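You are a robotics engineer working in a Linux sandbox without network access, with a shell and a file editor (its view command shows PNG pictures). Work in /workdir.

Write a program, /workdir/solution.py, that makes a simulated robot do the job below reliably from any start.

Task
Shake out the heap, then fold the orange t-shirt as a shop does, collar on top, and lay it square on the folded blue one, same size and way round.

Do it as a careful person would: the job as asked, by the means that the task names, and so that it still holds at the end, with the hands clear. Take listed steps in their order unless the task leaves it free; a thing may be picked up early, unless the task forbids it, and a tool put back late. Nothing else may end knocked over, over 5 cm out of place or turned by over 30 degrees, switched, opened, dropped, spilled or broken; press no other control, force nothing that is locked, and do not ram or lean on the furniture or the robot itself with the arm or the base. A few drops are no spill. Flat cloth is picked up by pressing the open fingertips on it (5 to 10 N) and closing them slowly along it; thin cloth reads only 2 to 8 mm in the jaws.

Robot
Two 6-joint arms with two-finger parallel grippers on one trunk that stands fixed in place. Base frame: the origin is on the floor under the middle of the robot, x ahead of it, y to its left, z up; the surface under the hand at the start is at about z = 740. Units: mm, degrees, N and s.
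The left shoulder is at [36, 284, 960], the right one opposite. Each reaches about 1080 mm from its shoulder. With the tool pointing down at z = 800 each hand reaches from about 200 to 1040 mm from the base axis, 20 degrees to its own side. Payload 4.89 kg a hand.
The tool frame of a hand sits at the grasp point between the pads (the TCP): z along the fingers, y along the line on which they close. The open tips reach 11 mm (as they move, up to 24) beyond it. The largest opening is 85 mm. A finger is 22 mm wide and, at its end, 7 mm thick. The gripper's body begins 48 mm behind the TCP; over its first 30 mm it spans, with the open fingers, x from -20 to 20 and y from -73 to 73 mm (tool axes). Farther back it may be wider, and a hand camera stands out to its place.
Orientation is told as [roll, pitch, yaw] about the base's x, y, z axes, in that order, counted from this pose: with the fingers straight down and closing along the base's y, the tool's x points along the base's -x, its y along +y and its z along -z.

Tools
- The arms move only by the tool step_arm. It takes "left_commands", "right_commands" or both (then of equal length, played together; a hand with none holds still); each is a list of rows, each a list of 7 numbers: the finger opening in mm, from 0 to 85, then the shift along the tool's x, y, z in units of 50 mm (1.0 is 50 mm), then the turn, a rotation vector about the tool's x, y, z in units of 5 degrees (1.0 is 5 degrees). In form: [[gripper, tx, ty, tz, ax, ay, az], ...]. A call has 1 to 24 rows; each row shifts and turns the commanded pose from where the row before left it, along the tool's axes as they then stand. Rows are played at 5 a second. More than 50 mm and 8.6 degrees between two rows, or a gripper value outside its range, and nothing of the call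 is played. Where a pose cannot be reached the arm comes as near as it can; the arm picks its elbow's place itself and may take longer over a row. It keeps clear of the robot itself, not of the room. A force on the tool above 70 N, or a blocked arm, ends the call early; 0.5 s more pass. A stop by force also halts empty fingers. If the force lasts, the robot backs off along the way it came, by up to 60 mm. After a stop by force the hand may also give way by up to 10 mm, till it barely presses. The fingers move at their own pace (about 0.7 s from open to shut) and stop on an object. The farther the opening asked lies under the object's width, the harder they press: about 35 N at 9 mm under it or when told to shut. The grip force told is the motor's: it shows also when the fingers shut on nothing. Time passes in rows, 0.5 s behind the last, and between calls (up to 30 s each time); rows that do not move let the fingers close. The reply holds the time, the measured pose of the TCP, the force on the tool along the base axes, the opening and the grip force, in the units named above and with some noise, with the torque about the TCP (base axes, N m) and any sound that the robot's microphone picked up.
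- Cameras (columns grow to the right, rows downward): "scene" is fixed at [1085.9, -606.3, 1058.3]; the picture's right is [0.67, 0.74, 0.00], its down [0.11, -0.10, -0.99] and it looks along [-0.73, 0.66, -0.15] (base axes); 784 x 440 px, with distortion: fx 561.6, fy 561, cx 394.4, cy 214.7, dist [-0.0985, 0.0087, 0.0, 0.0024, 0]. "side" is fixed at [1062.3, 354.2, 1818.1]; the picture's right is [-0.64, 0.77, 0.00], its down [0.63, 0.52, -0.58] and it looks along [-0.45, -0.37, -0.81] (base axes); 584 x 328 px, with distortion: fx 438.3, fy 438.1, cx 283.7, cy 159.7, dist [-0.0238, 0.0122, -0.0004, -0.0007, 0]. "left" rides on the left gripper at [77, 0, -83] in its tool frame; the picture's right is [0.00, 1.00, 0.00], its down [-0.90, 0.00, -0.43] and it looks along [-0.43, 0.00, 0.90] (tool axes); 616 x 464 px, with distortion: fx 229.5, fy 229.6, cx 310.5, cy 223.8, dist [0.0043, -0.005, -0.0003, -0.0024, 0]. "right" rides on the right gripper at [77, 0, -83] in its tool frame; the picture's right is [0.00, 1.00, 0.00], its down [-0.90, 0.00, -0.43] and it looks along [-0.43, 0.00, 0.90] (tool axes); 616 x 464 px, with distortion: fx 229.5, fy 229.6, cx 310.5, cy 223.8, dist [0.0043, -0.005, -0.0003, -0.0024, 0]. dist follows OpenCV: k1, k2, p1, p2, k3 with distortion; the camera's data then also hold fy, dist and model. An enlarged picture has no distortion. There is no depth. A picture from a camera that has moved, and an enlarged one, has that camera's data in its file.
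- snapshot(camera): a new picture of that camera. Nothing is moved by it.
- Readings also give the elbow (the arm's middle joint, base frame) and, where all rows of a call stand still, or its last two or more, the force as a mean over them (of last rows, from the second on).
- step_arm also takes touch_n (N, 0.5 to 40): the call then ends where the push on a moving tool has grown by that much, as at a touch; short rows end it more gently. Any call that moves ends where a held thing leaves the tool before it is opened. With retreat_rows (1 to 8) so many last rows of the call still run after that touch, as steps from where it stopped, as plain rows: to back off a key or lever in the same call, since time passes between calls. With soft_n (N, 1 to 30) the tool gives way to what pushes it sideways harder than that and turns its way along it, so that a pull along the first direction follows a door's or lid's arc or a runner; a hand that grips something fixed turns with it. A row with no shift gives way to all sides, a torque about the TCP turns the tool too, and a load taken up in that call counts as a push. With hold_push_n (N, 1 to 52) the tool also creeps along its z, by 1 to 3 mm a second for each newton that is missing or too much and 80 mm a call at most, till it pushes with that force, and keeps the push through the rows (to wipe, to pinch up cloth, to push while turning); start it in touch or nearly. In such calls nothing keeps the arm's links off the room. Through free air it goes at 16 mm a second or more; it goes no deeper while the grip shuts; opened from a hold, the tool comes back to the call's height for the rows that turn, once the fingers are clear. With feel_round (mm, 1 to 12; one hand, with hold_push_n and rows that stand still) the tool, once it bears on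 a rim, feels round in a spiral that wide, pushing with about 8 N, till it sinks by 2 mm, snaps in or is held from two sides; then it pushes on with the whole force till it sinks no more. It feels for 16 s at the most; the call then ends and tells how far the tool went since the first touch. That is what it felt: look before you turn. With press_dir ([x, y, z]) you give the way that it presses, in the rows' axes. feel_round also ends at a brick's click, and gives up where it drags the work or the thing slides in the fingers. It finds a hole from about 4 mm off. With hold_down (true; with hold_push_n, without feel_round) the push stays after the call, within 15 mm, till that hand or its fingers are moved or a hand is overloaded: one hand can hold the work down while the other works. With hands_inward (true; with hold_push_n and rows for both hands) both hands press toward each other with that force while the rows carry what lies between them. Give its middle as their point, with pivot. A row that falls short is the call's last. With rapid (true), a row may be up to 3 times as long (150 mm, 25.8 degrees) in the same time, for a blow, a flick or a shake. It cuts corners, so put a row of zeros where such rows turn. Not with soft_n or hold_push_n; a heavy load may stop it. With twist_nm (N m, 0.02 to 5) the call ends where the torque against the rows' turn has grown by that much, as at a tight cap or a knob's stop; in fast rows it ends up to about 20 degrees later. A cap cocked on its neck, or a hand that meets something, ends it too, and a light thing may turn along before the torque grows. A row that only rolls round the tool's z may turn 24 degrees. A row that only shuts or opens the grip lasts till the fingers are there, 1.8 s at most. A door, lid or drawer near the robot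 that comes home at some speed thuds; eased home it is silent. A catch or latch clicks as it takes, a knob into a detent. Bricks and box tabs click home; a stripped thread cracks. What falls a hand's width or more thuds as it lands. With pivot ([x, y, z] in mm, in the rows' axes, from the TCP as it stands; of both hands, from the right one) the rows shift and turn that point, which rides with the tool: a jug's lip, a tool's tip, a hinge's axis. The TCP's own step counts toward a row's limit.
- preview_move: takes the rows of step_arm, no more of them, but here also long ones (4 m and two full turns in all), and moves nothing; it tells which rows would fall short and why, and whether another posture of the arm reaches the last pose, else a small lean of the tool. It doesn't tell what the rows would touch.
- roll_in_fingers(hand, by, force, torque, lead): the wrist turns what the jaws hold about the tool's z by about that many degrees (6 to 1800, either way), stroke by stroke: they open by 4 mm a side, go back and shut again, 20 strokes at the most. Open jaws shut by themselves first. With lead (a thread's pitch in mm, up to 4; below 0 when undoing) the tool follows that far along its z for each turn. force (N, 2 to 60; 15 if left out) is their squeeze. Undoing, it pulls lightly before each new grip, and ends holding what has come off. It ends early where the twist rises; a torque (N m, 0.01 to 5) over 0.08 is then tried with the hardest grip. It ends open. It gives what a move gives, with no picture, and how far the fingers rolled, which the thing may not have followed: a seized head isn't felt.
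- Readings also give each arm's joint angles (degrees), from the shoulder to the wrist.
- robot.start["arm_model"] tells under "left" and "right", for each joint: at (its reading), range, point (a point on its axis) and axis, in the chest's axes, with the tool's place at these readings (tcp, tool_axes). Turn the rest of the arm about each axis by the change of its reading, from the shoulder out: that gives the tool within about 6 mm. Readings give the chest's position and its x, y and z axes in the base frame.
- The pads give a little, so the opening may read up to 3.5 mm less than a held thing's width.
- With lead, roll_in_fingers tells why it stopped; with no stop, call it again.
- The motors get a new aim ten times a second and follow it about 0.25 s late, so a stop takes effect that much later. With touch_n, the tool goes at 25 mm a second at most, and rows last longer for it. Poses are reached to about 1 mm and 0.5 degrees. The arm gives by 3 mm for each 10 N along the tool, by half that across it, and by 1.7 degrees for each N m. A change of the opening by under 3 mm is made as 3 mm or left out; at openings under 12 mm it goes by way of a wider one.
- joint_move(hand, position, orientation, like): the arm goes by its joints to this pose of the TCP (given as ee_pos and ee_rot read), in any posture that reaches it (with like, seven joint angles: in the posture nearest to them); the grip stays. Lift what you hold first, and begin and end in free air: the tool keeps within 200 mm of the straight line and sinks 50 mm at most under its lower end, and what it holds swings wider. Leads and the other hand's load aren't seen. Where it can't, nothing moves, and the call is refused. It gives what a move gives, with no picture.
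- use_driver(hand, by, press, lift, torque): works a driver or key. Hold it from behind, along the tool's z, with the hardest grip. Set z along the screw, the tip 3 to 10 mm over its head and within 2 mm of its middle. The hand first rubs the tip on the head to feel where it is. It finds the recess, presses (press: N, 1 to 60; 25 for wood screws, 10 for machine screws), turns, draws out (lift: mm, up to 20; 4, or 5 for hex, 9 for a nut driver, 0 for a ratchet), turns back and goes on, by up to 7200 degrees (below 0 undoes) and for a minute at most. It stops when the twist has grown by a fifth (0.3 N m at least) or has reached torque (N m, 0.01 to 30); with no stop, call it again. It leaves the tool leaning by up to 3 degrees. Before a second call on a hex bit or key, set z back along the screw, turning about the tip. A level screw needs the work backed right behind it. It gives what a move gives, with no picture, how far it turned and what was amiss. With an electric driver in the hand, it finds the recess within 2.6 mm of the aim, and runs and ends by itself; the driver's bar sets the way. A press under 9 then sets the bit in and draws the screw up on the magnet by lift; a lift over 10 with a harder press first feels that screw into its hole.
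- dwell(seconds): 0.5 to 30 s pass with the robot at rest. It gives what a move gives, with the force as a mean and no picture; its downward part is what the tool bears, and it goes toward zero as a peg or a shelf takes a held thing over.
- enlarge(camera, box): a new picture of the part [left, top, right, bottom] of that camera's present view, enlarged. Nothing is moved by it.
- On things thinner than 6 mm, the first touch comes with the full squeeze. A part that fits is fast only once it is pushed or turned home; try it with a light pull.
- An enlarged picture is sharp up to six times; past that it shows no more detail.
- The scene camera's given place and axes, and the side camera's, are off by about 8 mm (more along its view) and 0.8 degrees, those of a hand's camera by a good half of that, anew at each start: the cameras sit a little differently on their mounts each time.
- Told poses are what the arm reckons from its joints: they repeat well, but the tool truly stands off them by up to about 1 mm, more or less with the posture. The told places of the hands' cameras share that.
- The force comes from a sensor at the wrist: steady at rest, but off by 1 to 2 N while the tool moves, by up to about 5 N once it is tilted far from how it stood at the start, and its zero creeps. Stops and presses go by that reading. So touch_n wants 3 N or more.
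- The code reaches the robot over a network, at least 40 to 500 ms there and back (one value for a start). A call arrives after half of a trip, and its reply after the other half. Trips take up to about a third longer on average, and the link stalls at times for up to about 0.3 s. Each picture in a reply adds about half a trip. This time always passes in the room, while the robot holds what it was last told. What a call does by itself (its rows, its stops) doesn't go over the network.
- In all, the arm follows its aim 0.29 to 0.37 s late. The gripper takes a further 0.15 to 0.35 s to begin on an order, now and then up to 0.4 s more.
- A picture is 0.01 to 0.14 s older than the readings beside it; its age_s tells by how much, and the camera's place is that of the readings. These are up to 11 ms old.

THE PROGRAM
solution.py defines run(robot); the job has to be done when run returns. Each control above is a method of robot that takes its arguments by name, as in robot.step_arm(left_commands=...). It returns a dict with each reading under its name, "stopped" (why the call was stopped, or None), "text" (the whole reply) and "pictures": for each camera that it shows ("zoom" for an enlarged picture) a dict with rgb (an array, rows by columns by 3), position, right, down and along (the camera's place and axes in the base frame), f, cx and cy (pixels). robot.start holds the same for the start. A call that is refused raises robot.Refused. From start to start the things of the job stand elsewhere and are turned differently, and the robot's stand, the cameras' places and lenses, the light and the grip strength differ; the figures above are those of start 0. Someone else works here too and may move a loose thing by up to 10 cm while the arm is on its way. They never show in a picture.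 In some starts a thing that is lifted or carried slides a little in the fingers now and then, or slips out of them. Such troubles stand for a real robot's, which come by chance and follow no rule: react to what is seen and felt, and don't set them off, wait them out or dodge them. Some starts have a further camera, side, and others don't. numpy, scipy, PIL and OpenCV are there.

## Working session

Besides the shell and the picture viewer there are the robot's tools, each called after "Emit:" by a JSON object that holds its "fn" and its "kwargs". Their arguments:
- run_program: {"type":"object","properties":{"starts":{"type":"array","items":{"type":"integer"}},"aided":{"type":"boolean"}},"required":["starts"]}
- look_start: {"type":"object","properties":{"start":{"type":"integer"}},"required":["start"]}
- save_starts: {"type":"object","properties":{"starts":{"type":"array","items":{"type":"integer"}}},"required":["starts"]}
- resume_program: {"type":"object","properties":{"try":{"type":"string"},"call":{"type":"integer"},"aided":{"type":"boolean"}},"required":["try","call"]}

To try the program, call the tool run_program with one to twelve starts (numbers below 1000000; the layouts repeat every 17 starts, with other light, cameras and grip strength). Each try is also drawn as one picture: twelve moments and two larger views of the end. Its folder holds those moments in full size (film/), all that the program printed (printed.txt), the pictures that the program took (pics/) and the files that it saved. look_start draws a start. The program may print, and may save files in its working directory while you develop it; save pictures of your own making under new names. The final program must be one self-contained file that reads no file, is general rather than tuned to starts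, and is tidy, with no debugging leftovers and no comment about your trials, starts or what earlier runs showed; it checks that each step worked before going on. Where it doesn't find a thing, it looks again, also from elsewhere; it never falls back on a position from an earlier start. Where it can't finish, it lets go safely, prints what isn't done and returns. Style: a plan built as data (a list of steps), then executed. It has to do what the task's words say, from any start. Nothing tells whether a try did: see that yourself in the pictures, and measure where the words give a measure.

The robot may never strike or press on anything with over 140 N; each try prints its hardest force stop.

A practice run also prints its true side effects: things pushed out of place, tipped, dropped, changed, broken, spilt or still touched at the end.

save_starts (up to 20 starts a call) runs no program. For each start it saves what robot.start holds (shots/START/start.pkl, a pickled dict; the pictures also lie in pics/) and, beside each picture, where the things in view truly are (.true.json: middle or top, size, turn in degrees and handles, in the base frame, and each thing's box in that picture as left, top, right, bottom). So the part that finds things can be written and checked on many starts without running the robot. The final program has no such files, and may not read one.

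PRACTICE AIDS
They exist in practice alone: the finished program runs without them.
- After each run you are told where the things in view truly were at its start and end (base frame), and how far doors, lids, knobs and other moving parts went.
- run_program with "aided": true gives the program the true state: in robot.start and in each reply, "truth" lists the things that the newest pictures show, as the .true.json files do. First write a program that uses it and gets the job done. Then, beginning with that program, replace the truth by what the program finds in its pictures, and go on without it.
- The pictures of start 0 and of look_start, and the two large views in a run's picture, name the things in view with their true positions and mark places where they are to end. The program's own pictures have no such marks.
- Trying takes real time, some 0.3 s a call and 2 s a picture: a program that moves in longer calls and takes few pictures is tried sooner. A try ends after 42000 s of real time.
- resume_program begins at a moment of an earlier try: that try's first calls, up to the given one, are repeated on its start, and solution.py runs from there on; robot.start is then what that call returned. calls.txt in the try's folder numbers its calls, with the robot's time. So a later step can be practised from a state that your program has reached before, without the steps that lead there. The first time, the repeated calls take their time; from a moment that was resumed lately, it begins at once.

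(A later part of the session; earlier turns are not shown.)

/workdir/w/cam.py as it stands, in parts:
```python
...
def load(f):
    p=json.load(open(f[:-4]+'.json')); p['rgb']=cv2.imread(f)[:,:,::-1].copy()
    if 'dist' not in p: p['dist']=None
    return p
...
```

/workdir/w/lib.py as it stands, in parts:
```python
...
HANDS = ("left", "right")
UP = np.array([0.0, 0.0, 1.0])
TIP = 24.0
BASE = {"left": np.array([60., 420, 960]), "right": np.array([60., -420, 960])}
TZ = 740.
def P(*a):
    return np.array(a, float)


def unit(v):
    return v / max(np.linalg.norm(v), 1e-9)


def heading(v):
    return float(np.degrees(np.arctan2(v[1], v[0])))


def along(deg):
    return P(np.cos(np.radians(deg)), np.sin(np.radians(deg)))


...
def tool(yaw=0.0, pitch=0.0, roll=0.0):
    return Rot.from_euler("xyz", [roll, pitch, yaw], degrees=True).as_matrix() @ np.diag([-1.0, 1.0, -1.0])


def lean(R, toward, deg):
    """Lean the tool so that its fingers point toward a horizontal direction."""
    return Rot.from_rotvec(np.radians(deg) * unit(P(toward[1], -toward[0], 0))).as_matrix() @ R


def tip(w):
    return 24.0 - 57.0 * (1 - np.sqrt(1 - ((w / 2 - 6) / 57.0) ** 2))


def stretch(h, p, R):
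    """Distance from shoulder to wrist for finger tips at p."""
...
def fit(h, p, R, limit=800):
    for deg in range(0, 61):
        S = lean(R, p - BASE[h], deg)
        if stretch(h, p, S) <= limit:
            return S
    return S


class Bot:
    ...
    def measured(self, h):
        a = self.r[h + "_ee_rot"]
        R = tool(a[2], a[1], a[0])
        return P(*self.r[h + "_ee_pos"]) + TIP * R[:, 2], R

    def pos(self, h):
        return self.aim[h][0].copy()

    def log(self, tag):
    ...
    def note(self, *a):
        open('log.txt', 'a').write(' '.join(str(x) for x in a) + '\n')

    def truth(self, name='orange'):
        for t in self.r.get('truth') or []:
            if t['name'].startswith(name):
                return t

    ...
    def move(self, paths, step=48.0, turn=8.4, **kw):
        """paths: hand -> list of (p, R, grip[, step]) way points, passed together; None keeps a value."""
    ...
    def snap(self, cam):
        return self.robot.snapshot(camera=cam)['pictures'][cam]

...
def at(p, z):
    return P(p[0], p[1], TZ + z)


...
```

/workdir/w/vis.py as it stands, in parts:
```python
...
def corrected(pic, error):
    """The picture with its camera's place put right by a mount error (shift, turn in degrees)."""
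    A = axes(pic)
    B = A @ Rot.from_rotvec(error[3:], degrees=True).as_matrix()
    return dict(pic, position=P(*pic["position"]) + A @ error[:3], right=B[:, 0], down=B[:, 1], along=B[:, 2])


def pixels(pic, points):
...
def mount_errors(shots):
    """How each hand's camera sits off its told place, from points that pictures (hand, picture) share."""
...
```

View /workdir/w/o.jpg

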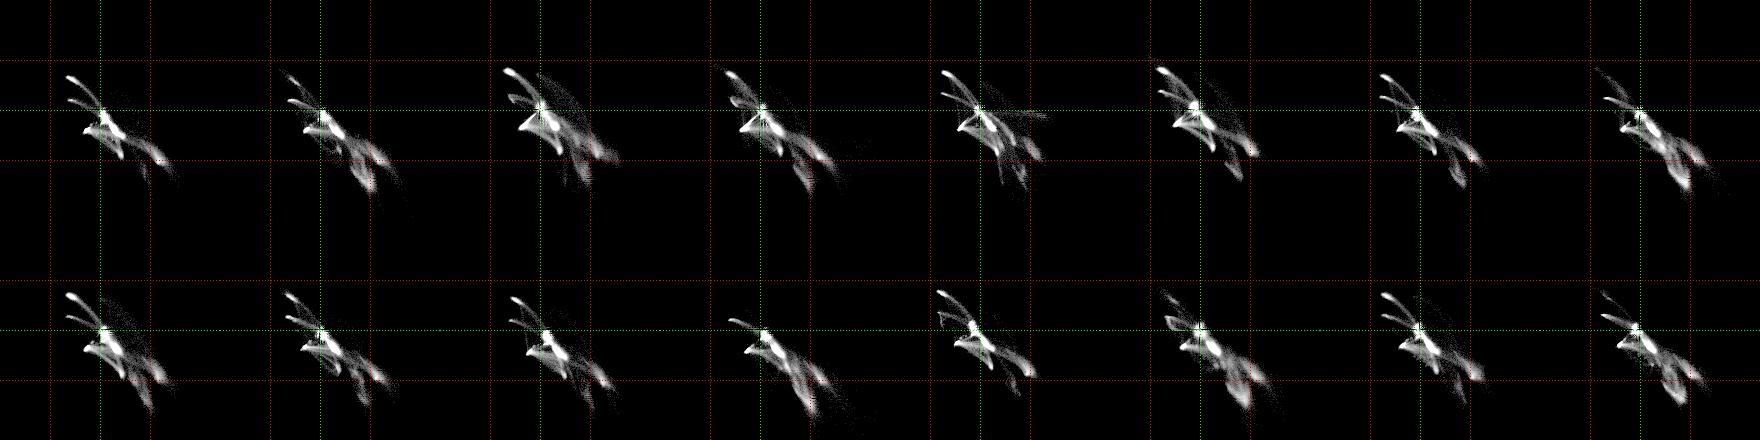

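```bash
cd /workdir; cat > w/map.py <<'E'


class Plan:
    """A picture redrawn as a plan of the level z: cell (row, col) lies at corner + cell * (col, row)."""

    def __init__(self, pic, middle, half, cell, z):
        self.corner, self.cell, self.z, self.pic = P(*middle[:2]) - half, cell, z, pic
        steps = np.arange(0, 2 * half, cell)
        self.xy = self.corner + np.stack(np.meshgrid(steps, steps), -1)
        u, v = pixels(pic, np.dstack([self.xy, np.full(self.xy.shape[:2], z)]))
        rows, cols = pic["rgb"].shape[:2]
        self.seen = (u > 0) & (u < cols - 1) & (v > 0) & (v < pic.get("clear", rows) - 1)
        self.rgb = cv2.remap(pic["rgb"], u.astype("f4"), v.astype("f4"), cv2.INTER_LINEAR)
        tone = np.log(cv2.GaussianBlur(self.rgb.astype("f4"), (0, 0), 0.8) + 8)
        self.red, self.blue = tone[..., 0] - tone[..., 1], tone[..., 2] - tone[..., 1]

    def orange(self):
        return self.seen & (self.red > 0.33) & (self.red + self.blue > -0.14)

    def navy(self):
        return self.seen & (self.blue > 0.2) & (self.red < -0.1)

    def green(self):
        return self.seen & (self.red + self.blue < -0.18) & (self.red < -0.04)

    def value(self, field, points):
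        q = np.rint((points - self.corner) / self.cell).astype(int).clip(0, len(field) - 1)
        return field[q[..., 1], q[..., 0]]


def disc(r):
    return cv2.getStructuringElement(cv2.MORPH_ELLIPSE, (2 * int(r) + 1,) * 2)


def opened(mask, r):
    return cv2.morphologyEx(mask.astype("u1"), cv2.MORPH_OPEN, disc(r)) > 0


def grown(mask, r):
    return cv2.dilate(mask.astype("u1"), disc(r)) > 0


def depth(mask):
    return cv2.distanceTransform(np.pad(mask, 1).astype("u1"), cv2.DIST_L2, 5)[1:-1, 1:-1]


def largest(mask):
    """The largest patch of a mask, its holes filled."""
    outlines = cv2.findContours(mask.astype("u1"), cv2.RETR_EXTERNAL, cv2.CHAIN_APPROX_NONE)[0]
    out = np.zeros(mask.shape, "u1")
    if outlines:
        cv2.drawContours(out, [max(outlines, key=cv2.contourArea)], 0, 1, -1)
    return out > 0


def hull(mask):
    out = np.zeros(mask.shape, "u1")
    if mask.any():
        cv2.fillConvexPoly(out, cv2.convexHull(cv2.findNonZero(mask.astype("u1"))), 1)
    return out > 0


def links(h, p, R):
    """Points along an arm whose finger tips are at p, and the arm's radius at each."""
    z = R[:, 2]
    w = p - (242 + TIP) * z - BASE[h]
    side = 1 if h == "left" else -1
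    a = np.arctan2(w[1], w[0]) + side * np.arcsin(127 / max(np.hypot(w[0], w[1]), 128))
    out, n = P(np.cos(a), np.sin(a), 0), P(-np.sin(a), np.cos(a), 0)
    knuckle = w - 100 * unit(np.cross(z, n))
    end = knuckle + side * 127 * n
    d = np.linalg.norm(end)
    rise = np.arctan2(end[2], end @ out) + np.arccos(np.clip((425 ** 2 + d * d - 392 ** 2) / (850 * d), -1, 1))
    elbow = 425 * (np.cos(rise) * out + np.sin(rise) * UP)
    camera = w + 159 * z + 77 * R[:, 0]
    parts = [(-side * 138 * n, elbow - side * 138 * n, 60), (elbow, end, 48), (end, knuckle, 52), (knuckle, w, 52), (w, w + 190 * z, 48), (camera, camera, 35)]
    t = np.linspace(0, 1, 6)[:, None]
    return BASE[h] + np.vstack([a + t * (b - a) for a, b, _ in parts]), np.repeat([r for _, _, r in parts], 6)


def gap(left, right):
    (p, r), (q, s) = links("left", *left), links("right", *right)
    return float((np.linalg.norm(p[:, None] - q, axis=2) - r[:, None] - s).min())
E
cat > w/t3.py <<'E'
import pickle,glob,time
for f in ('lib','vis','map'): exec(open(f'w/{f}.py').read())
def pairposes(pl,pr,toe=0):
    a=heading(pr-pl)
    return {'left':(pl,lean(tool(a),pr-pl,toe)),'right':(pr,lean(tool(a+180),pl-pr,toe))}
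def cost(c,h,verbose=False):
    e=along(h); f=along(h+90); worst=0; tot=0
    def Q(a,b,z): return at(c+a*e+b*f,z)
    jobs=[('s1a',Q(190,205,330),Q(190,-205,330),0,0),('s1b',Q(-110,205,12),Q(-110,-205,12),0,0),('s1c',Q(90,205,450),Q(90,-205,450),0,0),
      ('p2',Q(119,141,0),Q(119,-141,0),1,0),('hi',Q(-270,141,450),Q(-270,-141,450),0,0),('rel',Q(186,141,0),Q(186,-141,0),0.3,0),
      ('hem',Q(195,65,0),Q(195,-65,0),1,15),('hem2',Q(-160,65,20),Q(-160,-65,20),0,15)]
    for s in (1,-1):
        A,B=Q(190,s*145,0),Q(-110,s*185,0)
        jobs.append(('side',*((A,B) if h>0 else (B,A)),1,0))
    for n,pl,pr,w,toe in jobs:
        ps=pairposes(pl,pr,toe)
        st=max(stretch(k,*ps[k]) for k in HANDS); near=min(stretch(k,*ps[k]) for k in HANDS)
        g=gap(*[(ps[k][0],fit(k,*ps[k]) if st>800 else ps[k][1]) for k in HANDS])
        v=max(0,st-(760 if w==1 else 830 if w else 850))**2/100+max(0,70-g)**2/20+max(0,280-near)**2/50
        tot+=v
        if verbose: print('    ',n,round(st),round(near),round(g))
    return tot
OUT=np.array([(212,165),(212,-165),(-90,250),(-90,-250),(-215,60),(-215,-60),(0,200),(0,-200),(-170,150),(-170,-150),(212,0)],float)
ims=[]
for f in sorted(glob.glob('runs/007*/survey.pkl')):
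    d=pickle.load(open(f,'rb'))
    shots=[(h,d['start']['pictures'][h]) for h in HANDS]+[(h,v[h]) for v in d['views'] for h in HANDS]
    plans=[Plan(dict(p,clear=258),(700,-100),800,5.,740.) for h,p in shots]
    seen=sum(p.seen*1 for p in plans); green=sum(p.green()*1 for p in plans)
    table=hull(largest(opened((green>0.5*seen),2)))
    highs=[Plan(dict(p,clear=258),(700,-100),800,5.,790.) for h,p in shots]
    blue=largest(opened((sum(p.navy()*1 for p in highs)>0.5*sum(p.seen*1 for p in highs))&table,3))
    pl=plans[0]; free=np.minimum(depth(table)*5,(depth(~blue)*5-45))
    print(f,pl.xy[blue].mean(0),blue.sum()*25)
    t0=time.time(); res=[]
    C=pl.xy[::4,::4].reshape(-1,2); C=C[(C[:,0]<900)&(pl.value(free,C)>170)]
    for h in range(-90,91,15):
        if abs(h)<30: continue
        R=np.array([along(h),along(h+90)])
        m=pl.value(free,C[:,None]+OUT@R).min(1)
        r=[(cost(c,h)+max(0,35-mm)**2/10,h,c,mm) for c,mm in zip(C,m) if mm>10 and c[0]<760]
        if r: res.append(min(r,key=lambda x:x[0]))
    print('  ',[(h,round(v),c.astype(int).tolist()) for v,h,c,m in res],time.time()-t0)
    v,h,c,m=min(res,key=lambda x:x[0]); 
    if v>5: cost(c,h,True)
E
python3 w/t3.py
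```

```text
runs/007_start0/survey.pkl [773.26530612 250.52964043] 25725
   [(-90, 449, [560, -100]), (-75, 233, [540, -100]), (-60, 139, [540, -100]), (-45, 64, [540, -100]), (-30, 12, [580, -80]), (30, 79, [560, -140]), (45, 15, [560, -140]), (60, 0, [560, -100]), (75, 50, [580, -100]), (90, 200, [580, -120])] 7.99063515663147
runs/007_start11/survey.pkl [408.14074074  96.35925926] 33750
   [(-90, 1995, [540, -260]), (-75, 1302, [540, -240]), (-60, 1297, [620, -200]), (-45, 883, [560, -240]), (-30, 549, [620, -220]), (30, 124, [500, -220]), (45, 67, [560, -200]), (60, 50, [620, -160]), (75, 344, [680, -140]), (90, 1054, [720, -220])] 11.977040529251099
     s1a 869 591 217
     s1b 576 550 134
     s1c 864 684 203
     p2 689 532 115
     hi 852 659 58
     rel 743 524 120
     hem 748 532 73
     hem2 639 494 73
     side 520 314 187
     side 813 559 201
runs/007_start15/survey.pkl [462.62584523 -58.66265965] 33275
   [(-90, 5499, [560, -420]), (-75, 4961, [600, -400]), (-60, 4458, [580, -420]), (-45, 3456, [620, -400]), (-30, 2245, [560, -420]), (30, 927, [600, -380]), (45, 856, [620, -360]), (60, 842, [680, -320]), (75, 1122, [740, -260]), (90, 3415, [740, -400])] 11.646054029464722
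     s1a 882 712 186
     s1b 721 641 76
     s1c 888 803 140
     p2 704 686 98
     hi 997 724 4
     rel 749 671 103
     hem 753 678 73
     hem2 810 561 77
     side 666 300 197
     side 955 621 226
runs/007_start16/survey.pkl [859.23046252 377.62759171] 31350
   [(-90, 453, [620, 20]), (-75, 136, [600, 40]), (-60, 76, [600, 20]), (-45, 41, [600, 40]), (-30, 58, [620, 40]), (30, 48, [620, -20]), (45, 47, [600, -20]), (60, 104, [600, 0]), (75, 167, [600, -20]), (90, 515, [620, 0])] 3.823756456375122
     s1a 875 582 267
     s1b 517 393 247
     s1c 855 642 257
     p2 702 481 148
     hi 698 601 111
     rel 766 505 152
     hem 774 516 73
     hem2 473 442 73
     side 779 506 186
     side 503 433 141
runs/007_start4/survey.pkl [573.98389571 242.81825153] 32600
   [(-90, 1669, [680, -120]), (-75, 1610, [700, -100]), (-60, 1503, [700, -120]), (-45, 905, [680, -120]), (-30, 426, [660, -140]), (30, 188, [660, -80]), (45, 289, [680, -140]), (60, 350, [700, -180]), (75, 526, [700, -160]), (90, 644, [700, -160])] 2.37178111076355
     s1a 880 698 289
     s1b 507 441 263
     s1c 856 723 279
     p2 713 598 162
     hi 689 594 134
     rel 780 638 165
     hem 788 649 73
     hem2 500 439 73
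     side 637 495 124
     side 884 499 178
runs/007_start5/survey.pkl [890.97834205 312.35997013] 33475
   [(-90, 914, [640, -80]), (-75, 619, [620, -80]), (-60, 418, [600, -100]), (-45, 264, [640, -40]), (-30, 135, [640, -60]), (30, 212, [640, -120]), (45, 107, [620, -120]), (60, 43, [620, -100]), (75, 138, [640, -120]), (90, 637, [680, -120])] 3.8506736755371094
     s1a 890 568 224
     s1b 585 498 166
     s1c 880 657 212
     p2 713 495 121
     hi 807 658 89
     rel 769 493 126
     hem 775 502 73
     hem2 587 502 73
     side 489 354 177
     side 782 568 199
runs/007_start7/survey.pkl [823.15006916 301.39004149] 36150
   [(-90, 396, [580, -60]), (-75, 184, [560, -60]), (-60, 100, [540, -80]), (-45, 29, [560, -60]), (-30, 5, [580, -60]), (30, 66, [580, -120]), (45, 11, [580, -100]), (60, 0, [560, -80]), (75, 45, [580, -100]), (90, 151, [580, -100])] 6.84543514251709
runs/007_start8/survey.pkl [848.95707831 256.53614458] 33200
   [(-90, 914, [640, -80]), (-75, 579, [600, -100]), (-60, 391, [580, -120]), (-45, 206, [600, -100]), (-30, 95, [600, -100]), (30, 191, [600, -160]), (45, 85, [620, -140]), (60, 6, [600, -120]), (75, 106, [620, -140]), (90, 354, [620, -140])] 4.9794182777404785
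     s1a 866 562 224
     s1b 561 505 151
     s1c 859 655 215
     p2 686 490 120
     hi 816 645 73
     rel 742 485 125
     hem 748 494 73
     hem2 594 479 73
     side 481 325 182
     side 775 544 199
```

```bash
cd /workdir; cat > w/e8.py <<'E'

import pickle
KEYS = {}
SIDE = {"left": 1, "right": -1}


def upright(h, p, yaw, toe=0.0):
    for deg in sorted(range(-45, 46), key=lambda d: abs(d - toe)):
        R = lean(tool(yaw), along(yaw), deg)
        if stretch(h, p, R) <= 798:
            return R
    return lean(tool(yaw), along(yaw), toe)


def view_pose(h, c, height):
    d = unit(c[:2] - BASE[h][:2])
    for back in range(0, 500, 15):
        R = lean(tool(heading(d)), d, np.degrees(np.arctan2(back, height)) - 7.5)
        p = at(c[:2] - back * d, height) - R @ P(77, 0, -83 - TIP)
        if stretch(h, p, R) <= 790:
            break
    return p, R


def park(h):
    return P(400, 430 * SIDE[h], 1130), tool(0)


def look(b, c, half=300, height=640, z=745, hand=None):
    h = hand or min(HANDS, key=lambda k: abs(np.linalg.norm(c[:2] - BASE[k][:2]) - 520))
    goal = {k: view_pose(k, c, height) if k == h else park(k) for k in HANDS}
    b.move({k: [(at(b.pos(k), max(b.pos(k)[2] - TZ, 170)), None, None), (*goal[k], 85), (None, None, 85)] for k in HANDS}, step=140, rapid=True)
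    p, R = b.measured(h)
    cam = dict(b.cams[h], position=p + R @ P(77, 0, -83 - TIP), right=R[:, 1], down=R @ P(-0.903, 0, -0.43), along=R @ P(-0.43, 0, 0.903))
    u, v = pixels(cam, np.array([P(*(c[:2] + half * along(a)), z) for a in range(0, 360, 15)]))
    box = [int(max(u.min(), 0)), int(max(v.min(), 0)), int(min(u.max(), 615)), int(min(v.max(), 260))]
    pic = corrected(b.robot.enlarge(camera=h, box=box)['pictures']['zoom'], b.err[h])
    b.log('look')
    b.saved.append(pic); pickle.dump(b.saved, open('looks.pkl', 'wb'))
    return Plan(pic, c, half, 1.0, z)


def survey(b):
    shots = [(h, b.robot.start['pictures'][h]) for h in HANDS]
    b.cams = dict(shots); b.saved = []
    for (x, y, z), yaw, pitch in [((480, 230, 1230), -75, 0), ((400, 300, 1150), 50, 0), ((560, 220, 1250), 0, 8)]:
        b.move({h: [(P(x, s * y - 60, z), tool(s * yaw, pitch), 85), (None, None, 85)] for h, s in SIDE.items()}, step=140, rapid=True)
        shots += [(h, b.snap(h)) for h in HANDS]
    b.err = mount_errors(shots)
    pickle.dump(shots, open('survey.pkl', 'wb'))


def grab(b, spots, w=35, low=-1.0, push=None, high=110):
    """spots: hand -> (xy, yaw, toe)"""
    Rs = {h: upright(h, at(p, 0), yaw, toe) for h, (p, yaw, toe) in spots.items()}
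    lift = {h: 11 * abs(Rs[h][2, 0]) * 0.7 for h in spots}
    way = {h: [(at(p, high), Rs[h], w, 140), (at(p, 45), None, w, 60), (at(p, low + lift[h] + 11), None, w, 48), (at(p, tip(w) - TIP + low + lift[h]), None, w, 48)] for h, (p, _, _) in spots.items()}
    if push is None:
        b.move({h: way[h] + [(at(spots[h][0], low + lift[h]), None, 0, 48), (None, None, 0)] for h in spots}, rapid=True)
    else:
        b.move(way, rapid=True); b.log('down')
        b.move({h: [(None, None, w)] * 4 + [(None, None, 0)] * 2 for h in spots}, hold_push_n=push)
        for h in spots: b.aim[h] = b.measured(h)
    b.log('pinch')


def frame(b):
    T = b.truth(); oc = np.array(T['own_corners'])[:, :2]
    o = (oc[0] + oc[1]) / 2
    f = unit(oc[0] - oc[1]); e = P(f[1], -f[0])
    if e @ (P(*T['neck'][:2]) - o) > 0: e = -e
    f = P(-e[1], e[0])
    b.note('   frame', np.round(o), round(heading(e)), 'ab', [np.round([(q - o) @ e, (q - o) @ f]).astype(int).tolist() for q in [*oc, P(*T['neck'][:2])]])
    return o, e, f, oc


def extent(b, plan, o, e):
    m = largest(opened(plan.orange(), 2)); q = (plan.xy[m] - o) @ np.array([e, P(-e[1], e[0])]).T
    b.note('   extent a', q[:, 0].min().round(), q[:, 0].max().round(), 'b', [(a, *np.round([s.min(), s.max()]).astype(int).tolist()) for a in range(-390, 0, 60) for s in [q[abs(q[:, 0] - a) < 2, 1]] if len(s)])
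    return q


def turn_over(b, jobs, k=0.9, z1=14, roll=30, w=28, n=6, step=48):
    """jobs: hand -> (from, to)"""
    paths = {}
    for h, (a, c) in jobs.items():
        R0 = b.want[h]; d = unit(c - a); D = np.linalg.norm(c - a)
        pts = [(at(a + (c - a) * (1 - np.cos(t)) / 2, k * D / 2 * np.sin(t) + z1 * t / np.pi), lean(R0, -d, roll * max(0, (t / np.pi - 0.3) / 0.7)), 0) for t in np.linspace(0, np.pi, n + 1)[1:]]
        p, R, _ = pts[-1]
        paths[h] = pts + [(None, None, w), (p - 35 * R[:, 2], None, w), (p - 35 * R[:, 2] + 45 * UP, None, w)]
    b.move(paths, step=step); b.log('over')


PILE = {0: (786, 262, -45), 7: (837, 290, -43), 3: (474, 240, -1), 10: (395, 245, 1), 14: (395, 245, 1), 2: (429, 191, 5)}
FRAME = {0: (560, -110, 55), 7: (570, -85, 55), 3: (590, -140, 45), 10: (540, -130, 50), 14: (540, -130, 50), 2: (560, -160, 45)}


def run(robot):
    b = Bot(robot)
    c0 = b.truth()['centre']
    key = {(742, -9): 0, (768, -96): 7, (626, -50): 3, (556, -78): 10, (570, -87): 14, (621, -122): 2}[(round(c0[0]), round(c0[1]))]
    survey(b)
    look(b, P(*c0[:2]), 200, 420)
    c, h = P(*FRAME[key][:2]), FRAME[key][2]
    e, f = along(h), along(h + 90)
    oc = np.array(b.truth()['own_corners'])[:, :2]
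    l, r = oc[3], oc[2]; a = heading(r - l)
    grab(b, {'left': (l, a, 0), 'right': (r, a + 180, 0)}, high=150)

    def go(*w, **kw):
        return b.move({k: [(at(c + q[0] * e + s * q[2] * f, q[1]), lean(tool(h - 90 * s), e, q[4] if len(q) > 4 else 0), q[3] if len(q) > 3 else 0) for q in w] for k, s in SIDE.items()}, **kw)
    X, H = 60, 205
    go((X, 400, 195), step=80, rapid=True)
    go((X, 450, H), (X, 340, H), (X, 340, H), (X, 450, H), (X, 450, H), (X, 340, H), (X, 340, H), (X, 420, H), step=140, rapid=True); b.log('shake')
    x0 = -110 if key not in (3, 7) else -170
    go((x0 + 280, 330, H), (x0 + 100, 120, H), (x0, 12, H), (x0, 12, H, 45), (x0, 60, H + 20, 45)); b.log('lay')
    look(b, c)
    o, e1, f1, oc = frame(b)
    grab(b, {k: (o - 24 * e1 + s * 141 * f1, heading(e1) - 90 * s, 0) for k, s in SIDE.items()})
    H = 141
    if key in (3, 7):
        go((-60, 200, H), (-170, 330, H), (90, 100, H, 0, -20), (188, 10, H, 0, -30), (188, 10, H, 28, -30), (208, 45, H, 28, -30), (208, 90, H, 28, -30))
    else:
        go((-30, 230, H), (-200, 400, H), (-240, 400, H), (90, 100, H, 0, -20), (188, 10, H, 0, -30), (188, 10, H, 28, -30), (208, 45, H, 28, -30), (208, 90, H, 28, -30))
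    b.log('lay2')
    plan = look(b, c)
    o, e, f, oc = frame(b); q = extent(b, plan, o, e); h = heading(e)
    F = 93
    for s in (-1, 1):
        vmax = (s * q[:, 1])[q[:, 0] < -200].max()
        vs = {0: 165, 7: vmax - 25, 3: 185, 10: vmax - 18, 14: 165, 2: vmax - 18}[key]
        us = -q[abs(s * q[:, 1] - vs) < 2, 0].min() - 24
        b.note('   sleeve', vmax, vs, us)
        def land(u, v): return o - u * e + s * v * f, o - u * e + s * (2 * F + 20 - v) * f
        jobs = {'left': land(22, 146), 'right': land(us, vs)}
        grab(b, {'left': (jobs['left'][0], h + 180, 0), 'right': (jobs['right'][0], h, 0)}, w=30)
        turn_over(b, jobs, roll={0: 30, 7: 30, 3: 30, 10: 30, 14: 0, 2: 40}[key], z1=14 if s < 0 else 20)
        plan = look(b, c); frame(b); extent(b, plan, o, e)
    q = extent(b, plan, o, e)
    a0, a1 = q[:, 0].min(), np.percentile(q[:, 0], 99.5)
    sel = q[q[:, 0] > a1 - 60, 1]; mid = (sel.min() + sel.max()) / 2
    L = 226
    fold = a0 + L
    ag = a1 - 13
    jobs = {k: (o + ag * e + (mid + s * 62) * f, o + (2 * fold - ag + 32) * e + (mid + s * 62) * f) for k, s in SIDE.items()}
    grab(b, {k: (jobs[k][0], h - 90 * s, 15) for k, s in SIDE.items()}, w=36, low=1.0)
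    turn_over(b, jobs, k=0.85, z1=30, n=8)
    plan = look(b, o + (a0 + L / 2) * e, 220, 480, 755); frame(b); q = extent(b, plan, o, e)
    b.snap('scene')
    a1 = np.percentile(q[:, 0], 99.5)
    sel = q[q[:, 0] > a1 - 60, 1]; mid = (sel.min() + sel.max()) / 2
    g = o + (a1 - 13) * e + mid * f
    pc, ph = P(*PILE[key][:2]), PILE[key][2]; d = along(ph); df = along(ph + 90)
    hands = {0: {'left': 0}, 7: {'left': 0}, 3: {'left': 55, 'right': -55}, 10: {'right': 0}, 14: {'right': 0}, 2: {'left': 55, 'right': -55}}[key]
    toe = 18 if len(hands) == 2 else 0
    grab(b, {k: (g + y * f, h - 90 * SIDE[k], toe) for k, y in hands.items()}, w=50, low=8.0, push=10)
    def W(p, z, hd, roll=0, w=0):
        return {k: (at(p + y * along(hd + 90), z), lean(lean(tool(hd - 90 * SIDE[k]), along(hd - 90 * SIDE[k]), toe), along(hd), roll), w) for k, y in hands.items()}
    def run_(*ws, **kw): b.move({k: [w[k] for w in ws] for k in hands}, **kw)
    run_(W(g - 40 * e, 110, h), W(g - 130 * e, 210, h), W(g - 190 * e, 300, h)); b.log('lifted'); b.snap('scene'); b.snap('side')
    run_(W(pc + 190 * d, 300, ph), W(pc + 190 * d, 235, ph, 20), W(pc + 40 * d, 190, ph, 35)); b.log('over'); b.snap('scene'); b.snap('side')
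    end = pc - 102 * d
    run_(W(pc - 50 * d, 110, ph, 35), W(end, 68, ph, 35), W(end, 68, ph, 35, 36), W(end - 25 * d, 95, ph, 35, 36), W(end - 40 * d, 150, ph, 35, 36)); b.log('laid')
    plan = look(b, pc, 220, 450, 805); frame(b); extent(b, plan, pc - 114 * d, -d)
    b.snap('scene'); b.snap('side')
E
cat > w/dry.py <<'E'
# kinematic dry run: usage dry.py START  (fake robot, no physics) to catch exceptions
import sys,pickle,json,glob,numpy as np,os
from scipy.spatial.transform import Rotation as Rot
src=open('/workdir/solution.py').read(); G={}; exec(compile(src,'solution.py','exec'),G)
s=int(sys.argv[1]); st=pickle.load(open(f'/workdir/shots/{s}/start.pkl','rb'))
T={}
for f in glob.glob(f'/workdir/shots/{s}/pics/*.true.json'):
    for t in json.load(open(f))['things']: T[t['name']]=t
st['truth']=list(T.values())
os.makedirs('/tmp/dry',exist_ok=True); os.chdir('/tmp/dry'); open('log.txt','w')
class R:
    start=st
    class Refused(Exception): pass
    def __init__(s):
        s.r=dict(st); s.t=0; s.n=0
        s.p={h:(np.array(st[h+'_ee_pos']),G['tool'](*st[h+'_ee_rot'][::-1])) for h in('left','right')}
    def step_arm(s,rapid=False,**kw):
        n=max(len(kw.get(h+'_commands',[])) for h in s.p); assert 0<n<=24
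        for i in range(n):
            for h in s.p:
                if h+'_commands' in kw:
                    r=np.array(kw[h+'_commands'][i]); p,Q=s.p[h]; k=3 if rapid else 1
                    assert np.linalg.norm(r[1:4])<=k and np.linalg.norm(r[4:])*5<=8.6*k,r
                    s.p[h]=(p+Q@r[1:4]*50,Q@Rot.from_rotvec(r[4:]*5,degrees=True).as_matrix()); s.r[h+'_grip_width']=max(r[0],3.)
            tp={h:(p+24*Q[:,2],Q) for h,(p,Q) in s.p.items()}
            g=G['gap'](tp['left'],tp['right']); stt=max(G['stretch'](h,*tp[h]) for h in tp)
            if g<35 or stt>803: print('call',s.n+1,'row',i,'gap',round(g),'stretch',round(stt),[tp[h][0].round().tolist() for h in tp])
        s.t+=n*.2+.7; s.n+=1
        for h,(p,Q) in s.p.items():
            s.r[h+'_ee_pos']=p.tolist(); s.r[h+'_ee_rot']=Rot.from_matrix(Q@np.diag([-1.,1,-1])).as_euler('xyz',degrees=True).tolist()
        s.r.update(time_s=round(s.t,1),stopped=None,text=''); return dict(s.r)
    def snapshot(s,camera): s.n+=1; return {'pictures':{camera:st['pictures'][camera]}}
    def enlarge(s,camera,box): s.n+=1; return {'pictures':{'zoom':st['pictures'][camera]}}
rob=R()
if len(sys.argv)>2: exec(open('/workdir/'+sys.argv[2]).read())
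G['run'](rob); print('done',rob.t,rob.n)
E
cat > w/dry8.py <<'E'
G['mount_errors']=lambda s:{h:np.zeros(6) for h in('left','right')}
cnt=[0]
def frame(b):
    c=np.array(G['FRAME'][s][:2],float);h=G['FRAME'][s][2]; e=G['along'](h); f=G['along'](h+90); cnt[0]+=1
    return c+(145 if cnt[0]==1 else 212)*e,e,f,None
ec=[0]
def extent(b,plan,o,e):
    ec[0]+=1
    A,B=np.meshgrid(np.arange(-425,0.),np.arange(-245,245.)); q=np.c_[A.ravel(),B.ravel()]
    if ec[0]==1: return q[((abs(q[:,1])<160)|(q[:,0]<-237))&(q[:,0]>-450+abs(q[:,1])*.6)]
    if ec[0]<5: return q[abs(q[:,1])<93]
    return q[(abs(q[:,1])<93)&(q[:,0]<-199)]
G['frame']=frame; G['extent']=extent
E
cat w/lib.py w/vis.py w/map.py w/e8.py > solution.py; for s in 0 7 3 10 14 2; do echo == $s; python3 w/dry.py $s w/dry8.py | head -20; done
```

```text
== 0
call 36 row 4 gap -21 stretch 640 [[559.0, -112.0, 850.0], [558.0, -163.0, 1104.0]]
call 36 row 5 gap 7 stretch 640 [[559.0, -112.0, 818.0], [558.0, -163.0, 1104.0]]
call 38 row 1 gap 4 stretch 640 [[544.0, -133.0, 815.0], [558.0, -163.0, 1104.0]]
call 38 row 2 gap -28 stretch 646 [[536.0, -144.0, 850.0], [558.0, -163.0, 1104.0]]
call 38 row 3 gap -42 stretch 663 [[519.0, -169.0, 883.0], [558.0, -163.0, 1104.0]]
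call 38 row 4 gap -50 stretch 682 [[501.0, -194.0, 917.0], [558.0, -163.0, 1104.0]]
call 38 row 5 gap -55 stretch 704 [[484.0, -218.0, 950.0], [558.0, -163.0, 1104.0]]
call 38 row 6 gap -30 stretch 722 [[473.0, -235.0, 980.0], [558.0, -163.0, 1104.0]]
call 38 row 7 gap -9 stretch 742 [[461.0, -251.0, 1010.0], [558.0, -163.0, 1104.0]]
call 38 row 8 gap -12 stretch 763 [[450.0, -267.0, 1040.0], [558.0, -163.0, 1104.0]]
call 41 row 0 gap -31 stretch 757 [[483.0, -239.0, 1040.0], [558.0, -163.0, 1104.0]]
call 41 row 1 gap -57 stretch 753 [[517.0, -211.0, 1040.0], [558.0, -163.0, 1104.0]]
call 41 row 2 gap -64 stretch 751 [[551.0, -183.0, 1040.0], [558.0, -163.0, 1104.0]]
call 41 row 3 gap -85 stretch 752 [[584.0, -154.0, 1040.0], [558.0, -163.0, 1104.0]]
call 41 row 4 gap -55 stretch 754 [[618.0, -126.0, 1040.0], [558.0, -163.0, 1104.0]]
call 41 row 5 gap -17 stretch 759 [[652.0, -98.0, 1040.0], [558.0, -163.0, 1104.0]]
call 41 row 6 gap 21 stretch 766 [[685.0, -70.0, 1040.0], [558.0, -163.0, 1104.0]]
done 73.59999999999998 48
== 7
call 35 row 4 gap -22 stretch 656 [[569.0, -87.0, 850.0], [567.0, -136.0, 1104.0]]
call 35 row 5 gap 6 stretch 656 [[569.0, -87.0, 817.0], [567.0, -136.0, 1104.0]]
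call 37 row 1 gap 3 stretch 656 [[554.0, -108.0, 815.0], [567.0, -136.0, 1104.0]]
call 37 row 2 gap -29 stretch 656 [[546.0, -119.0, 850.0], [567.0, -136.0, 1104.0]]
call 37 row 3 gap -43 stretch 656 [[529.0, -144.0, 883.0], [567.0, -136.0, 1104.0]]
call 37 row 4 gap -50 stretch 669 [[511.0, -169.0, 917.0], [567.0, -136.0, 1104.0]]
call 37 row 5 gap -55 stretch 690 [[494.0, -193.0, 950.0], [567.0, -136.0, 1104.0]]
call 37 row 6 gap -30 stretch 708 [[483.0, -210.0, 980.0], [567.0, -136.0, 1104.0]]
call 37 row 7 gap -9 stretch 727 [[471.0, -226.0, 1010.0], [567.0, -136.0, 1104.0]]
call 37 row 8 gap -11 stretch 748 [[460.0, -242.0, 1040.0], [567.0, -136.0, 1104.0]]
call 40 row 0 gap -30 stretch 744 [[494.0, -215.0, 1040.0], [567.0, -136.0, 1104.0]]
call 40 row 1 gap -54 stretch 743 [[529.0, -189.0, 1040.0], [567.0, -136.0, 1104.0]]
call 40 row 2 gap -61 stretch 744 [[563.0, -162.0, 1040.0], [567.0, -136.0, 1104.0]]
call 40 row 3 gap -84 stretch 747 [[597.0, -135.0, 1040.0], [567.0, -136.0, 1104.0]]
call 40 row 4 gap -60 stretch 752 [[632.0, -108.0, 1040.0], [567.0, -136.0, 1104.0]]
call 40 row 5 gap -24 stretch 760 [[666.0, -81.0, 1040.0], [567.0, -136.0, 1104.0]]
call 40 row 6 gap 12 stretch 769 [[701.0, -54.0, 1040.0], [567.0, -136.0, 1104.0]]
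done 74.1 47
== 3
done 71.49999999999999 47
== 10
call 32 row 17 gap 19 stretch 595 [[386.0, -203.0, 799.0], [495.0, -294.0, 799.0]]
call 32 row 18 gap 27 stretch 601 [[386.0, -203.0, 844.0], [495.0, -294.0, 844.0]]
call 44 row 2 gap 7 stretch 572 [[400.0, 430.0, 1130.0], [345.0, 244.0, 850.0]]
call 44 row 3 gap -20 stretch 564 [[400.0, 430.0, 1130.0], [319.0, 244.0, 829.0]]
call 44 row 4 gap -42 stretch 557 [[400.0, 430.0, 1130.0], [293.0, 243.0, 808.0]]
call 44 row 5 gap -42 stretch 557 [[400.0, 430.0, 1130.0], [293.0, 243.0, 808.0]]
call 44 row 6 gap -59 stretch 557 [[400.0, 430.0, 1130.0], [268.0, 243.0, 835.0]]
call 44 row 7 gap -49 stretch 561 [[400.0, 430.0, 1130.0], [261.0, 243.0, 863.0]]
call 44 row 8 gap -56 stretch 566 [[400.0, 430.0, 1130.0], [253.0, 243.0, 890.0]]
call 45 row 0 gap -55 stretch 570 [[400.0, 430.0, 1130.0], [253.0, 243.0, 910.0]]
done 75.6 48
== 14
call 32 row 17 gap 19 stretch 595 [[386.0, -203.0, 799.0], [495.0, -294.0, 799.0]]
call 32 row 18 gap 27 stretch 601 [[386.0, -203.0, 844.0], [495.0, -294.0, 844.0]]
call 44 row 2 gap 7 stretch 572 [[400.0, 430.0, 1130.0], [345.0, 244.0, 850.0]]
call 44 row 3 gap -20 stretch 564 [[400.0, 430.0, 1130.0], [319.0, 244.0, 829.0]]
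call 44 row 4 gap -42 stretch 557 [[400.0, 430.0, 1130.0], [293.0, 243.0, 808.0]]
call 44 row 5 gap -42 stretch 557 [[400.0, 430.0, 1130.0], [293.0, 243.0, 808.0]]
call 44 row 6 gap -59 stretch 557 [[400.0, 430.0, 1130.0], [268.0, 243.0, 835.0]]
call 44 row 7 gap -49 stretch 561 [[400.0, 430.0, 1130.0], [261.0, 243.0, 863.0]]
call 44 row 8 gap -56 stretch 566 [[400.0, 430.0, 1130.0], [253.0, 243.0, 890.0]]
call 45 row 0 gap -55 stretch 570 [[400.0, 430.0, 1130.0], [253.0, 243.0, 910.0]]
done 73.19999999999999 48
== 2
call 32 row 17 gap 22 stretch 602 [[400.0, -219.0, 799.0], [501.0, -320.0, 799.0]]
call 32 row 18 gap 28 stretch 607 [[400.0, -219.0, 844.0], [501.0, -320.0, 844.0]]
done 75.39999999999999 48
```

```bash
cd /workdir; python3 - <<'E'
s=open('w/e8.py').read()
s=s.replace("P(400, 430 * SIDE[h], 1130), tool(0)","P(420, 600 * SIDE[h], 1160), tool(0)")
s=s.replace("    if push is None:\n        b.move({h: way[h] +","    idle = [h for h in HANDS if h not in spots]\n    if idle: b.move({h: [(*park(h), None)] for h in idle}, step=140, rapid=True)\n    if push is None:\n        b.move({h: way[h] +")
s=s.replace("h - 90 * s, 15)","h - 90 * s, 21)")
s=s.replace("    end = pc - 102 * d\n","    end = pc - 102 * d; T = 10 if key in (10, 14) else 35 if key != 7 else 15\n").replace("W(pc - 50 * d, 110, ph, 35), W(end, 68, ph, 35), W(end, 68, ph, 35, 36), W(end - 25 * d, 95, ph, 35, 36), W(end - 40 * d, 150, ph, 35, 36)","W(pc - 50 * d, 110, ph, T + 5), W(end, 68, ph, T), W(end, 68, ph, T, 36), W(end - 20 * d, 90, ph, T, 36), W(end - 25 * d, 150, ph, T, 36)")
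open('w/e8.py','w').write(s)
E
cat w/lib.py w/vis.py w/map.py w/e8.py > solution.py; for s in 0 7 3 10 14 2; do echo == $s; python3 w/dry.py $s w/dry8.py | head -20; done
```

```text
== 0
call 32 row 17 gap 35 stretch 581 [[410.0, -194.0, 798.0], [533.0, -279.0, 798.0]]
done 76.1 49
== 7
done 76.80000000000001 48
== 3
done 73.1 47
== 10
call 32 row 17 gap 11 stretch 567 [[384.0, -200.0, 798.0], [498.0, -296.0, 798.0]]
call 32 row 18 gap 14 stretch 571 [[384.0, -200.0, 843.0], [498.0, -296.0, 843.0]]
call 33 row 0 gap 21 stretch 585 [[384.0, -200.0, 910.0], [498.0, -296.0, 910.0]]
call 45 row 3 gap 31 stretch 593 [[420.0, 600.0, 1160.0], [319.0, 244.0, 829.0]]
call 45 row 4 gap 14 stretch 586 [[420.0, 600.0, 1160.0], [293.0, 243.0, 808.0]]
call 45 row 5 gap 14 stretch 586 [[420.0, 600.0, 1160.0], [293.0, 243.0, 808.0]]
call 45 row 6 gap 4 stretch 585 [[420.0, 600.0, 1160.0], [273.0, 243.0, 830.0]]
call 45 row 7 gap -3 stretch 591 [[420.0, 600.0, 1160.0], [271.0, 243.0, 860.0]]
call 45 row 8 gap -2 stretch 599 [[420.0, 600.0, 1160.0], [268.0, 243.0, 890.0]]
call 46 row 0 gap 5 stretch 605 [[420.0, 600.0, 1160.0], [268.0, 243.0, 910.0]]
done 77.7 49
== 14
call 32 row 17 gap 11 stretch 567 [[384.0, -200.0, 798.0], [498.0, -296.0, 798.0]]
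call 32 row 18 gap 14 stretch 571 [[384.0, -200.0, 843.0], [498.0, -296.0, 843.0]]
call 33 row 0 gap 21 stretch 585 [[384.0, -200.0, 910.0], [498.0, -296.0, 910.0]]
call 45 row 3 gap 31 stretch 593 [[420.0, 600.0, 1160.0], [319.0, 244.0, 829.0]]
call 45 row 4 gap 14 stretch 586 [[420.0, 600.0, 1160.0], [293.0, 243.0, 808.0]]
call 45 row 5 gap 14 stretch 586 [[420.0, 600.0, 1160.0], [293.0, 243.0, 808.0]]
call 45 row 6 gap 4 stretch 585 [[420.0, 600.0, 1160.0], [273.0, 243.0, 830.0]]
call 45 row 7 gap -3 stretch 591 [[420.0, 600.0, 1160.0], [271.0, 243.0, 860.0]]
call 45 row 8 gap -2 stretch 599 [[420.0, 600.0, 1160.0], [268.0, 243.0, 890.0]]
call 46 row 0 gap 5 stretch 605 [[420.0, 600.0, 1160.0], [268.0, 243.0, 910.0]]
done 75.3 49
== 2
call 32 row 17 gap 16 stretch 573 [[398.0, -216.0, 798.0], [504.0, -322.0, 798.0]]
call 32 row 18 gap 19 stretch 577 [[398.0, -216.0, 843.0], [504.0, -322.0, 843.0]]
call 33 row 0 gap 26 stretch 590 [[398.0, -216.0, 910.0], [504.0, -322.0, 910.0]]
done 77.2 48
```

```bash
cd /workdir; sed -i "s/turn_over(b, jobs, k=0.85, z1=30, n=8)/turn_over(b, jobs, k=0.85, z1=30, n=8, roll=20)/; s/14: {'right': 0}/14: {'left': 0}/; s/h - 90 \* s, 21)/h - 90 * s, 16)/" w/e8.py; cat w/lib.py w/vis.py w/map.py w/e8.py > solution.py; for s in 10 14 2; do echo == $s; python3 w/dry.py $s w/dry8.py | head -20; done
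```

```text
== 10
call 45 row 3 gap 31 stretch 593 [[420.0, 600.0, 1160.0], [319.0, 244.0, 829.0]]
call 45 row 4 gap 14 stretch 586 [[420.0, 600.0, 1160.0], [293.0, 243.0, 808.0]]
call 45 row 5 gap 14 stretch 586 [[420.0, 600.0, 1160.0], [293.0, 243.0, 808.0]]
call 45 row 6 gap 4 stretch 585 [[420.0, 600.0, 1160.0], [273.0, 243.0, 830.0]]
call 45 row 7 gap -3 stretch 591 [[420.0, 600.0, 1160.0], [271.0, 243.0, 860.0]]
call 45 row 8 gap -2 stretch 599 [[420.0, 600.0, 1160.0], [268.0, 243.0, 890.0]]
call 46 row 0 gap 5 stretch 605 [[420.0, 600.0, 1160.0], [268.0, 243.0, 910.0]]
done 77.7 49
== 14
done 75.30000000000001 49
== 2
done 77.2 48
```

Emit:
{"fn": "run_program", "kwargs": {"starts": [0,7,3,10,14,2], "aided": true}}

```text
start 0: the program ran to its end; ended at 97 s after 49 calls; force stops 0; side effects: none; picture: runs/008_start0/film.png
truly, at the start (base frame, mm): orange t-shirt middle [742.0, -9.0, 772.0], its own corners (two of the hem, then the upper outer ends) [[685.0, 46.0, 741.0], [740.0, -2.0, 741.0], [703.0, -113.0, 741.0], [761.0, 83.0, 741.0]], the middle of its top edge [782.0, -86.0, 745.0], 21% lying open; folded blue t-shirt middle [786.0, 262.0, 779.0], turned -135.0 degrees; folded white t-shirt middle [795.0, 257.0, 758.0], turned -138.0 degrees; wicker mat middle [793.0, 262.0, 744.0], turned -137.0 degrees
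truly, at the end (base frame, mm): orange t-shirt middle [798.0, 260.0, 802.0], its own corners (two of the hem, then the upper outer ends) [[878.0, 219.0, 793.0], [803.0, 125.0, 784.0], [850.0, 140.0, 785.0], [918.0, 301.0, 747.0]], the middle of its top edge [831.0, 189.0, 795.0], 31% lying open; folded blue t-shirt middle [786.0, 262.0, 779.0], turned -135.0 degrees; folded white t-shirt middle [795.0, 257.0, 758.0], turned -138.0 degrees; wicker mat middle [793.0, 262.0, 744.0], turned -137.0 degrees

start 7: the program ran to its end; ended at 108 s after 48 calls; force stops 0; side effects: none; picture: runs/008_start7/film.png
truly, at the start (base frame, mm): orange t-shirt middle [768.0, -96.0, 772.0], its own corners (two of the hem, then the upper outer ends) [[712.0, -41.0, 741.0], [766.0, -89.0, 741.0], [728.0, -199.0, 741.0], [788.0, -4.0, 741.0]], the middle of its top edge [808.0, -174.0, 745.0], 21% lying open; folded blue t-shirt middle [837.0, 290.0, 779.0], turned -133.0 degrees; folded white t-shirt middle [848.0, 287.0, 758.0], turned -135.0 degrees; wicker mat middle [844.0, 290.0, 744.0], turned -134.0 degrees
truly, at the end (base frame, mm): orange t-shirt middle [812.0, 312.0, 806.0], its own corners (two of the hem, then the upper outer ends) [[924.0, 324.0, 795.0], [854.0, 214.0, 801.0], [797.0, 266.0, 806.0], [817.0, 305.0, 795.0]], the middle of its top edge [886.0, 234.0, 817.0], 25% lying open; folded blue t-shirt middle [837.0, 290.0, 779.0], turned -133.0 degrees; folded white t-shirt middle [848.0, 287.0, 758.0], turned -135.0 degrees; wicker mat middle [844.0, 290.0, 744.0], turned -134.0 degrees

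start 3: the program ran to its end; ended at 102 s after 47 calls; force stops 0; side effects: none; picture: runs/008_start3/film.png
truly, at the start (base frame, mm): orange t-shirt middle [626.0, -50.0, 772.0], its own corners (two of the hem, then the upper outer ends) [[547.0, -45.0, 741.0], [620.0, -46.0, 741.0], [663.0, -154.0, 741.0], [581.0, 33.0, 741.0]], the middle of its top edge [707.0, -83.0, 745.0], 20% lying open; folded blue t-shirt middle [474.0, 240.0, 779.0], turned -91.0 degrees; folded white t-shirt middle [484.0, 242.0, 758.0], turned -94.0 degrees; wicker mat middle [479.0, 244.0, 744.0], turned -92.0 degrees; coffee mill crank middle [970.0, 496.0, 1023.0], turned to -0.0 degrees (shut 0.0, open 360.0)
truly, at the end (base frame, mm): orange t-shirt middle [510.0, 238.0, 805.0], its own corners (two of the hem, then the upper outer ends) [[530.0, 346.0, 774.0], [584.0, 178.0, 791.0], [529.0, 176.0, 803.0], [537.0, 269.0, 801.0]], the middle of its top edge [603.0, 211.0, 750.0], 25% lying open; folded blue t-shirt middle [474.0, 240.0, 779.0], turned -91.0 degrees; folded white t-shirt middle [484.0, 242.0, 758.0], turned -94.0 degrees; wicker mat middle [479.0, 244.0, 744.0], turned -92.0 degrees
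truly, parts that move: coffee mill crank turns from 0 (shut) to 360 (open) degrees: -0 at the start, -0 to -0 on the way, -0 at the end

start 10: the program ran to its end; ended at 97 s after 49 calls; force stops 0; side effects: none; picture: runs/008_start10/film.png
truly, at the start (base frame, mm): orange t-shirt middle [556.0, -78.0, 772.0], its own corners (two of the hem, then the upper outer ends) [[477.0, -65.0, 741.0], [550.0, -73.0, 741.0], [583.0, -185.0, 741.0], [518.0, 9.0, 741.0]], the middle of its top edge [633.0, -117.0, 745.0], 21% lying open; folded blue t-shirt middle [395.0, 245.0, 779.0], turned -89.0 degrees; folded white t-shirt middle [405.0, 249.0, 758.0], turned -91.0 degrees; wicker mat middle [400.0, 250.0, 744.0], turned -90.0 degrees; coffee mill crank middle [870.0, 496.0, 1023.0], turned to -0.0 degrees (shut 0.0, open 360.0)
truly, at the end (base frame, mm): orange t-shirt middle [389.0, 237.0, 804.0], its own corners (two of the hem, then the upper outer ends) [[455.0, 320.0, 799.0], [499.0, 177.0, 786.0], [498.0, 140.0, 761.0], [386.0, 264.0, 811.0]], the middle of its top edge [480.0, 212.0, 796.0], 29% lying open; folded blue t-shirt middle [395.0, 245.0, 779.0], turned -89.0 degrees; folded white t-shirt middle [405.0, 249.0, 758.0], turned -91.0 degrees; wicker mat middle [400.0, 250.0, 744.0], turned -90.0 degrees
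truly, parts that move: coffee mill crank turns from 0 (shut) to 360 (open) degrees: -0 at the start, -0 to -0 on the way, -0 at the end

start 14: the program ran to its end; ended at 93 s after 49 calls; force stops 0; side effects: none; picture: runs/008_start14/film.png
truly, at the start (base frame, mm): orange t-shirt middle [570.0, -87.0, 772.0], its own corners (two of the hem, then the upper outer ends) [[493.0, -69.0, 741.0], [565.0, -82.0, 741.0], [591.0, -195.0, 741.0], [539.0, 2.0, 741.0]], the middle of its top edge [645.0, -132.0, 745.0], 20% lying open; folded blue t-shirt middle [395.0, 245.0, 779.0], turned -89.0 degrees; folded white t-shirt middle [405.0, 249.0, 758.0], turned -91.0 degrees; wicker mat middle [400.0, 250.0, 744.0], turned -90.0 degrees
truly, at the end (base frame, mm): orange t-shirt middle [390.0, 245.0, 804.0], its own corners (two of the hem, then the upper outer ends) [[450.0, 334.0, 805.0], [509.0, 251.0, 791.0], [509.0, 134.0, 757.0], [384.0, 283.0, 811.0]], the middle of its top edge [476.0, 253.0, 802.0], 28% lying open; folded blue t-shirt middle [395.0, 245.0, 779.0], turned -89.0 degrees; folded white t-shirt middle [405.0, 249.0, 758.0], turned -91.0 degrees; wicker mat middle [400.0, 250.0, 744.0], turned -90.0 degrees

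start 2: the program ran to its end; ended at 103 s after 48 calls; force stops 0; side effects: none; picture: runs/008_start2/film.png
truly, at the start (base frame, mm): orange t-shirt middle [621.0, -122.0, 772.0], its own corners (two of the hem, then the upper outer ends) [[542.0, -116.0, 741.0], [615.0, -118.0, 741.0], [656.0, -227.0, 741.0], [578.0, -38.0, 741.0]], the middle of its top edge [701.0, -156.0, 745.0], 21% lying open; folded blue t-shirt middle [429.0, 191.0, 779.0], turned -85.0 degrees; folded white t-shirt middle [441.0, 198.0, 758.0], turned -87.0 degrees; wicker mat middle [434.0, 196.0, 744.0], turned -86.0 degrees
truly, at the end (base frame, mm): orange t-shirt middle [479.0, 198.0, 802.0], its own corners (two of the hem, then the upper outer ends) [[540.0, 288.0, 756.0], [549.0, 133.0, 786.0], [480.0, 170.0, 798.0], [482.0, 223.0, 800.0]], the middle of its top edge [563.0, 213.0, 755.0], 25% lying open; folded blue t-shirt middle [429.0, 191.0, 779.0], turned -85.0 degrees; folded white t-shirt middle [441.0, 198.0, 758.0], turned -87.0 degrees; wicker mat middle [434.0, 196.0, 744.0], turned -86.0 degrees
```

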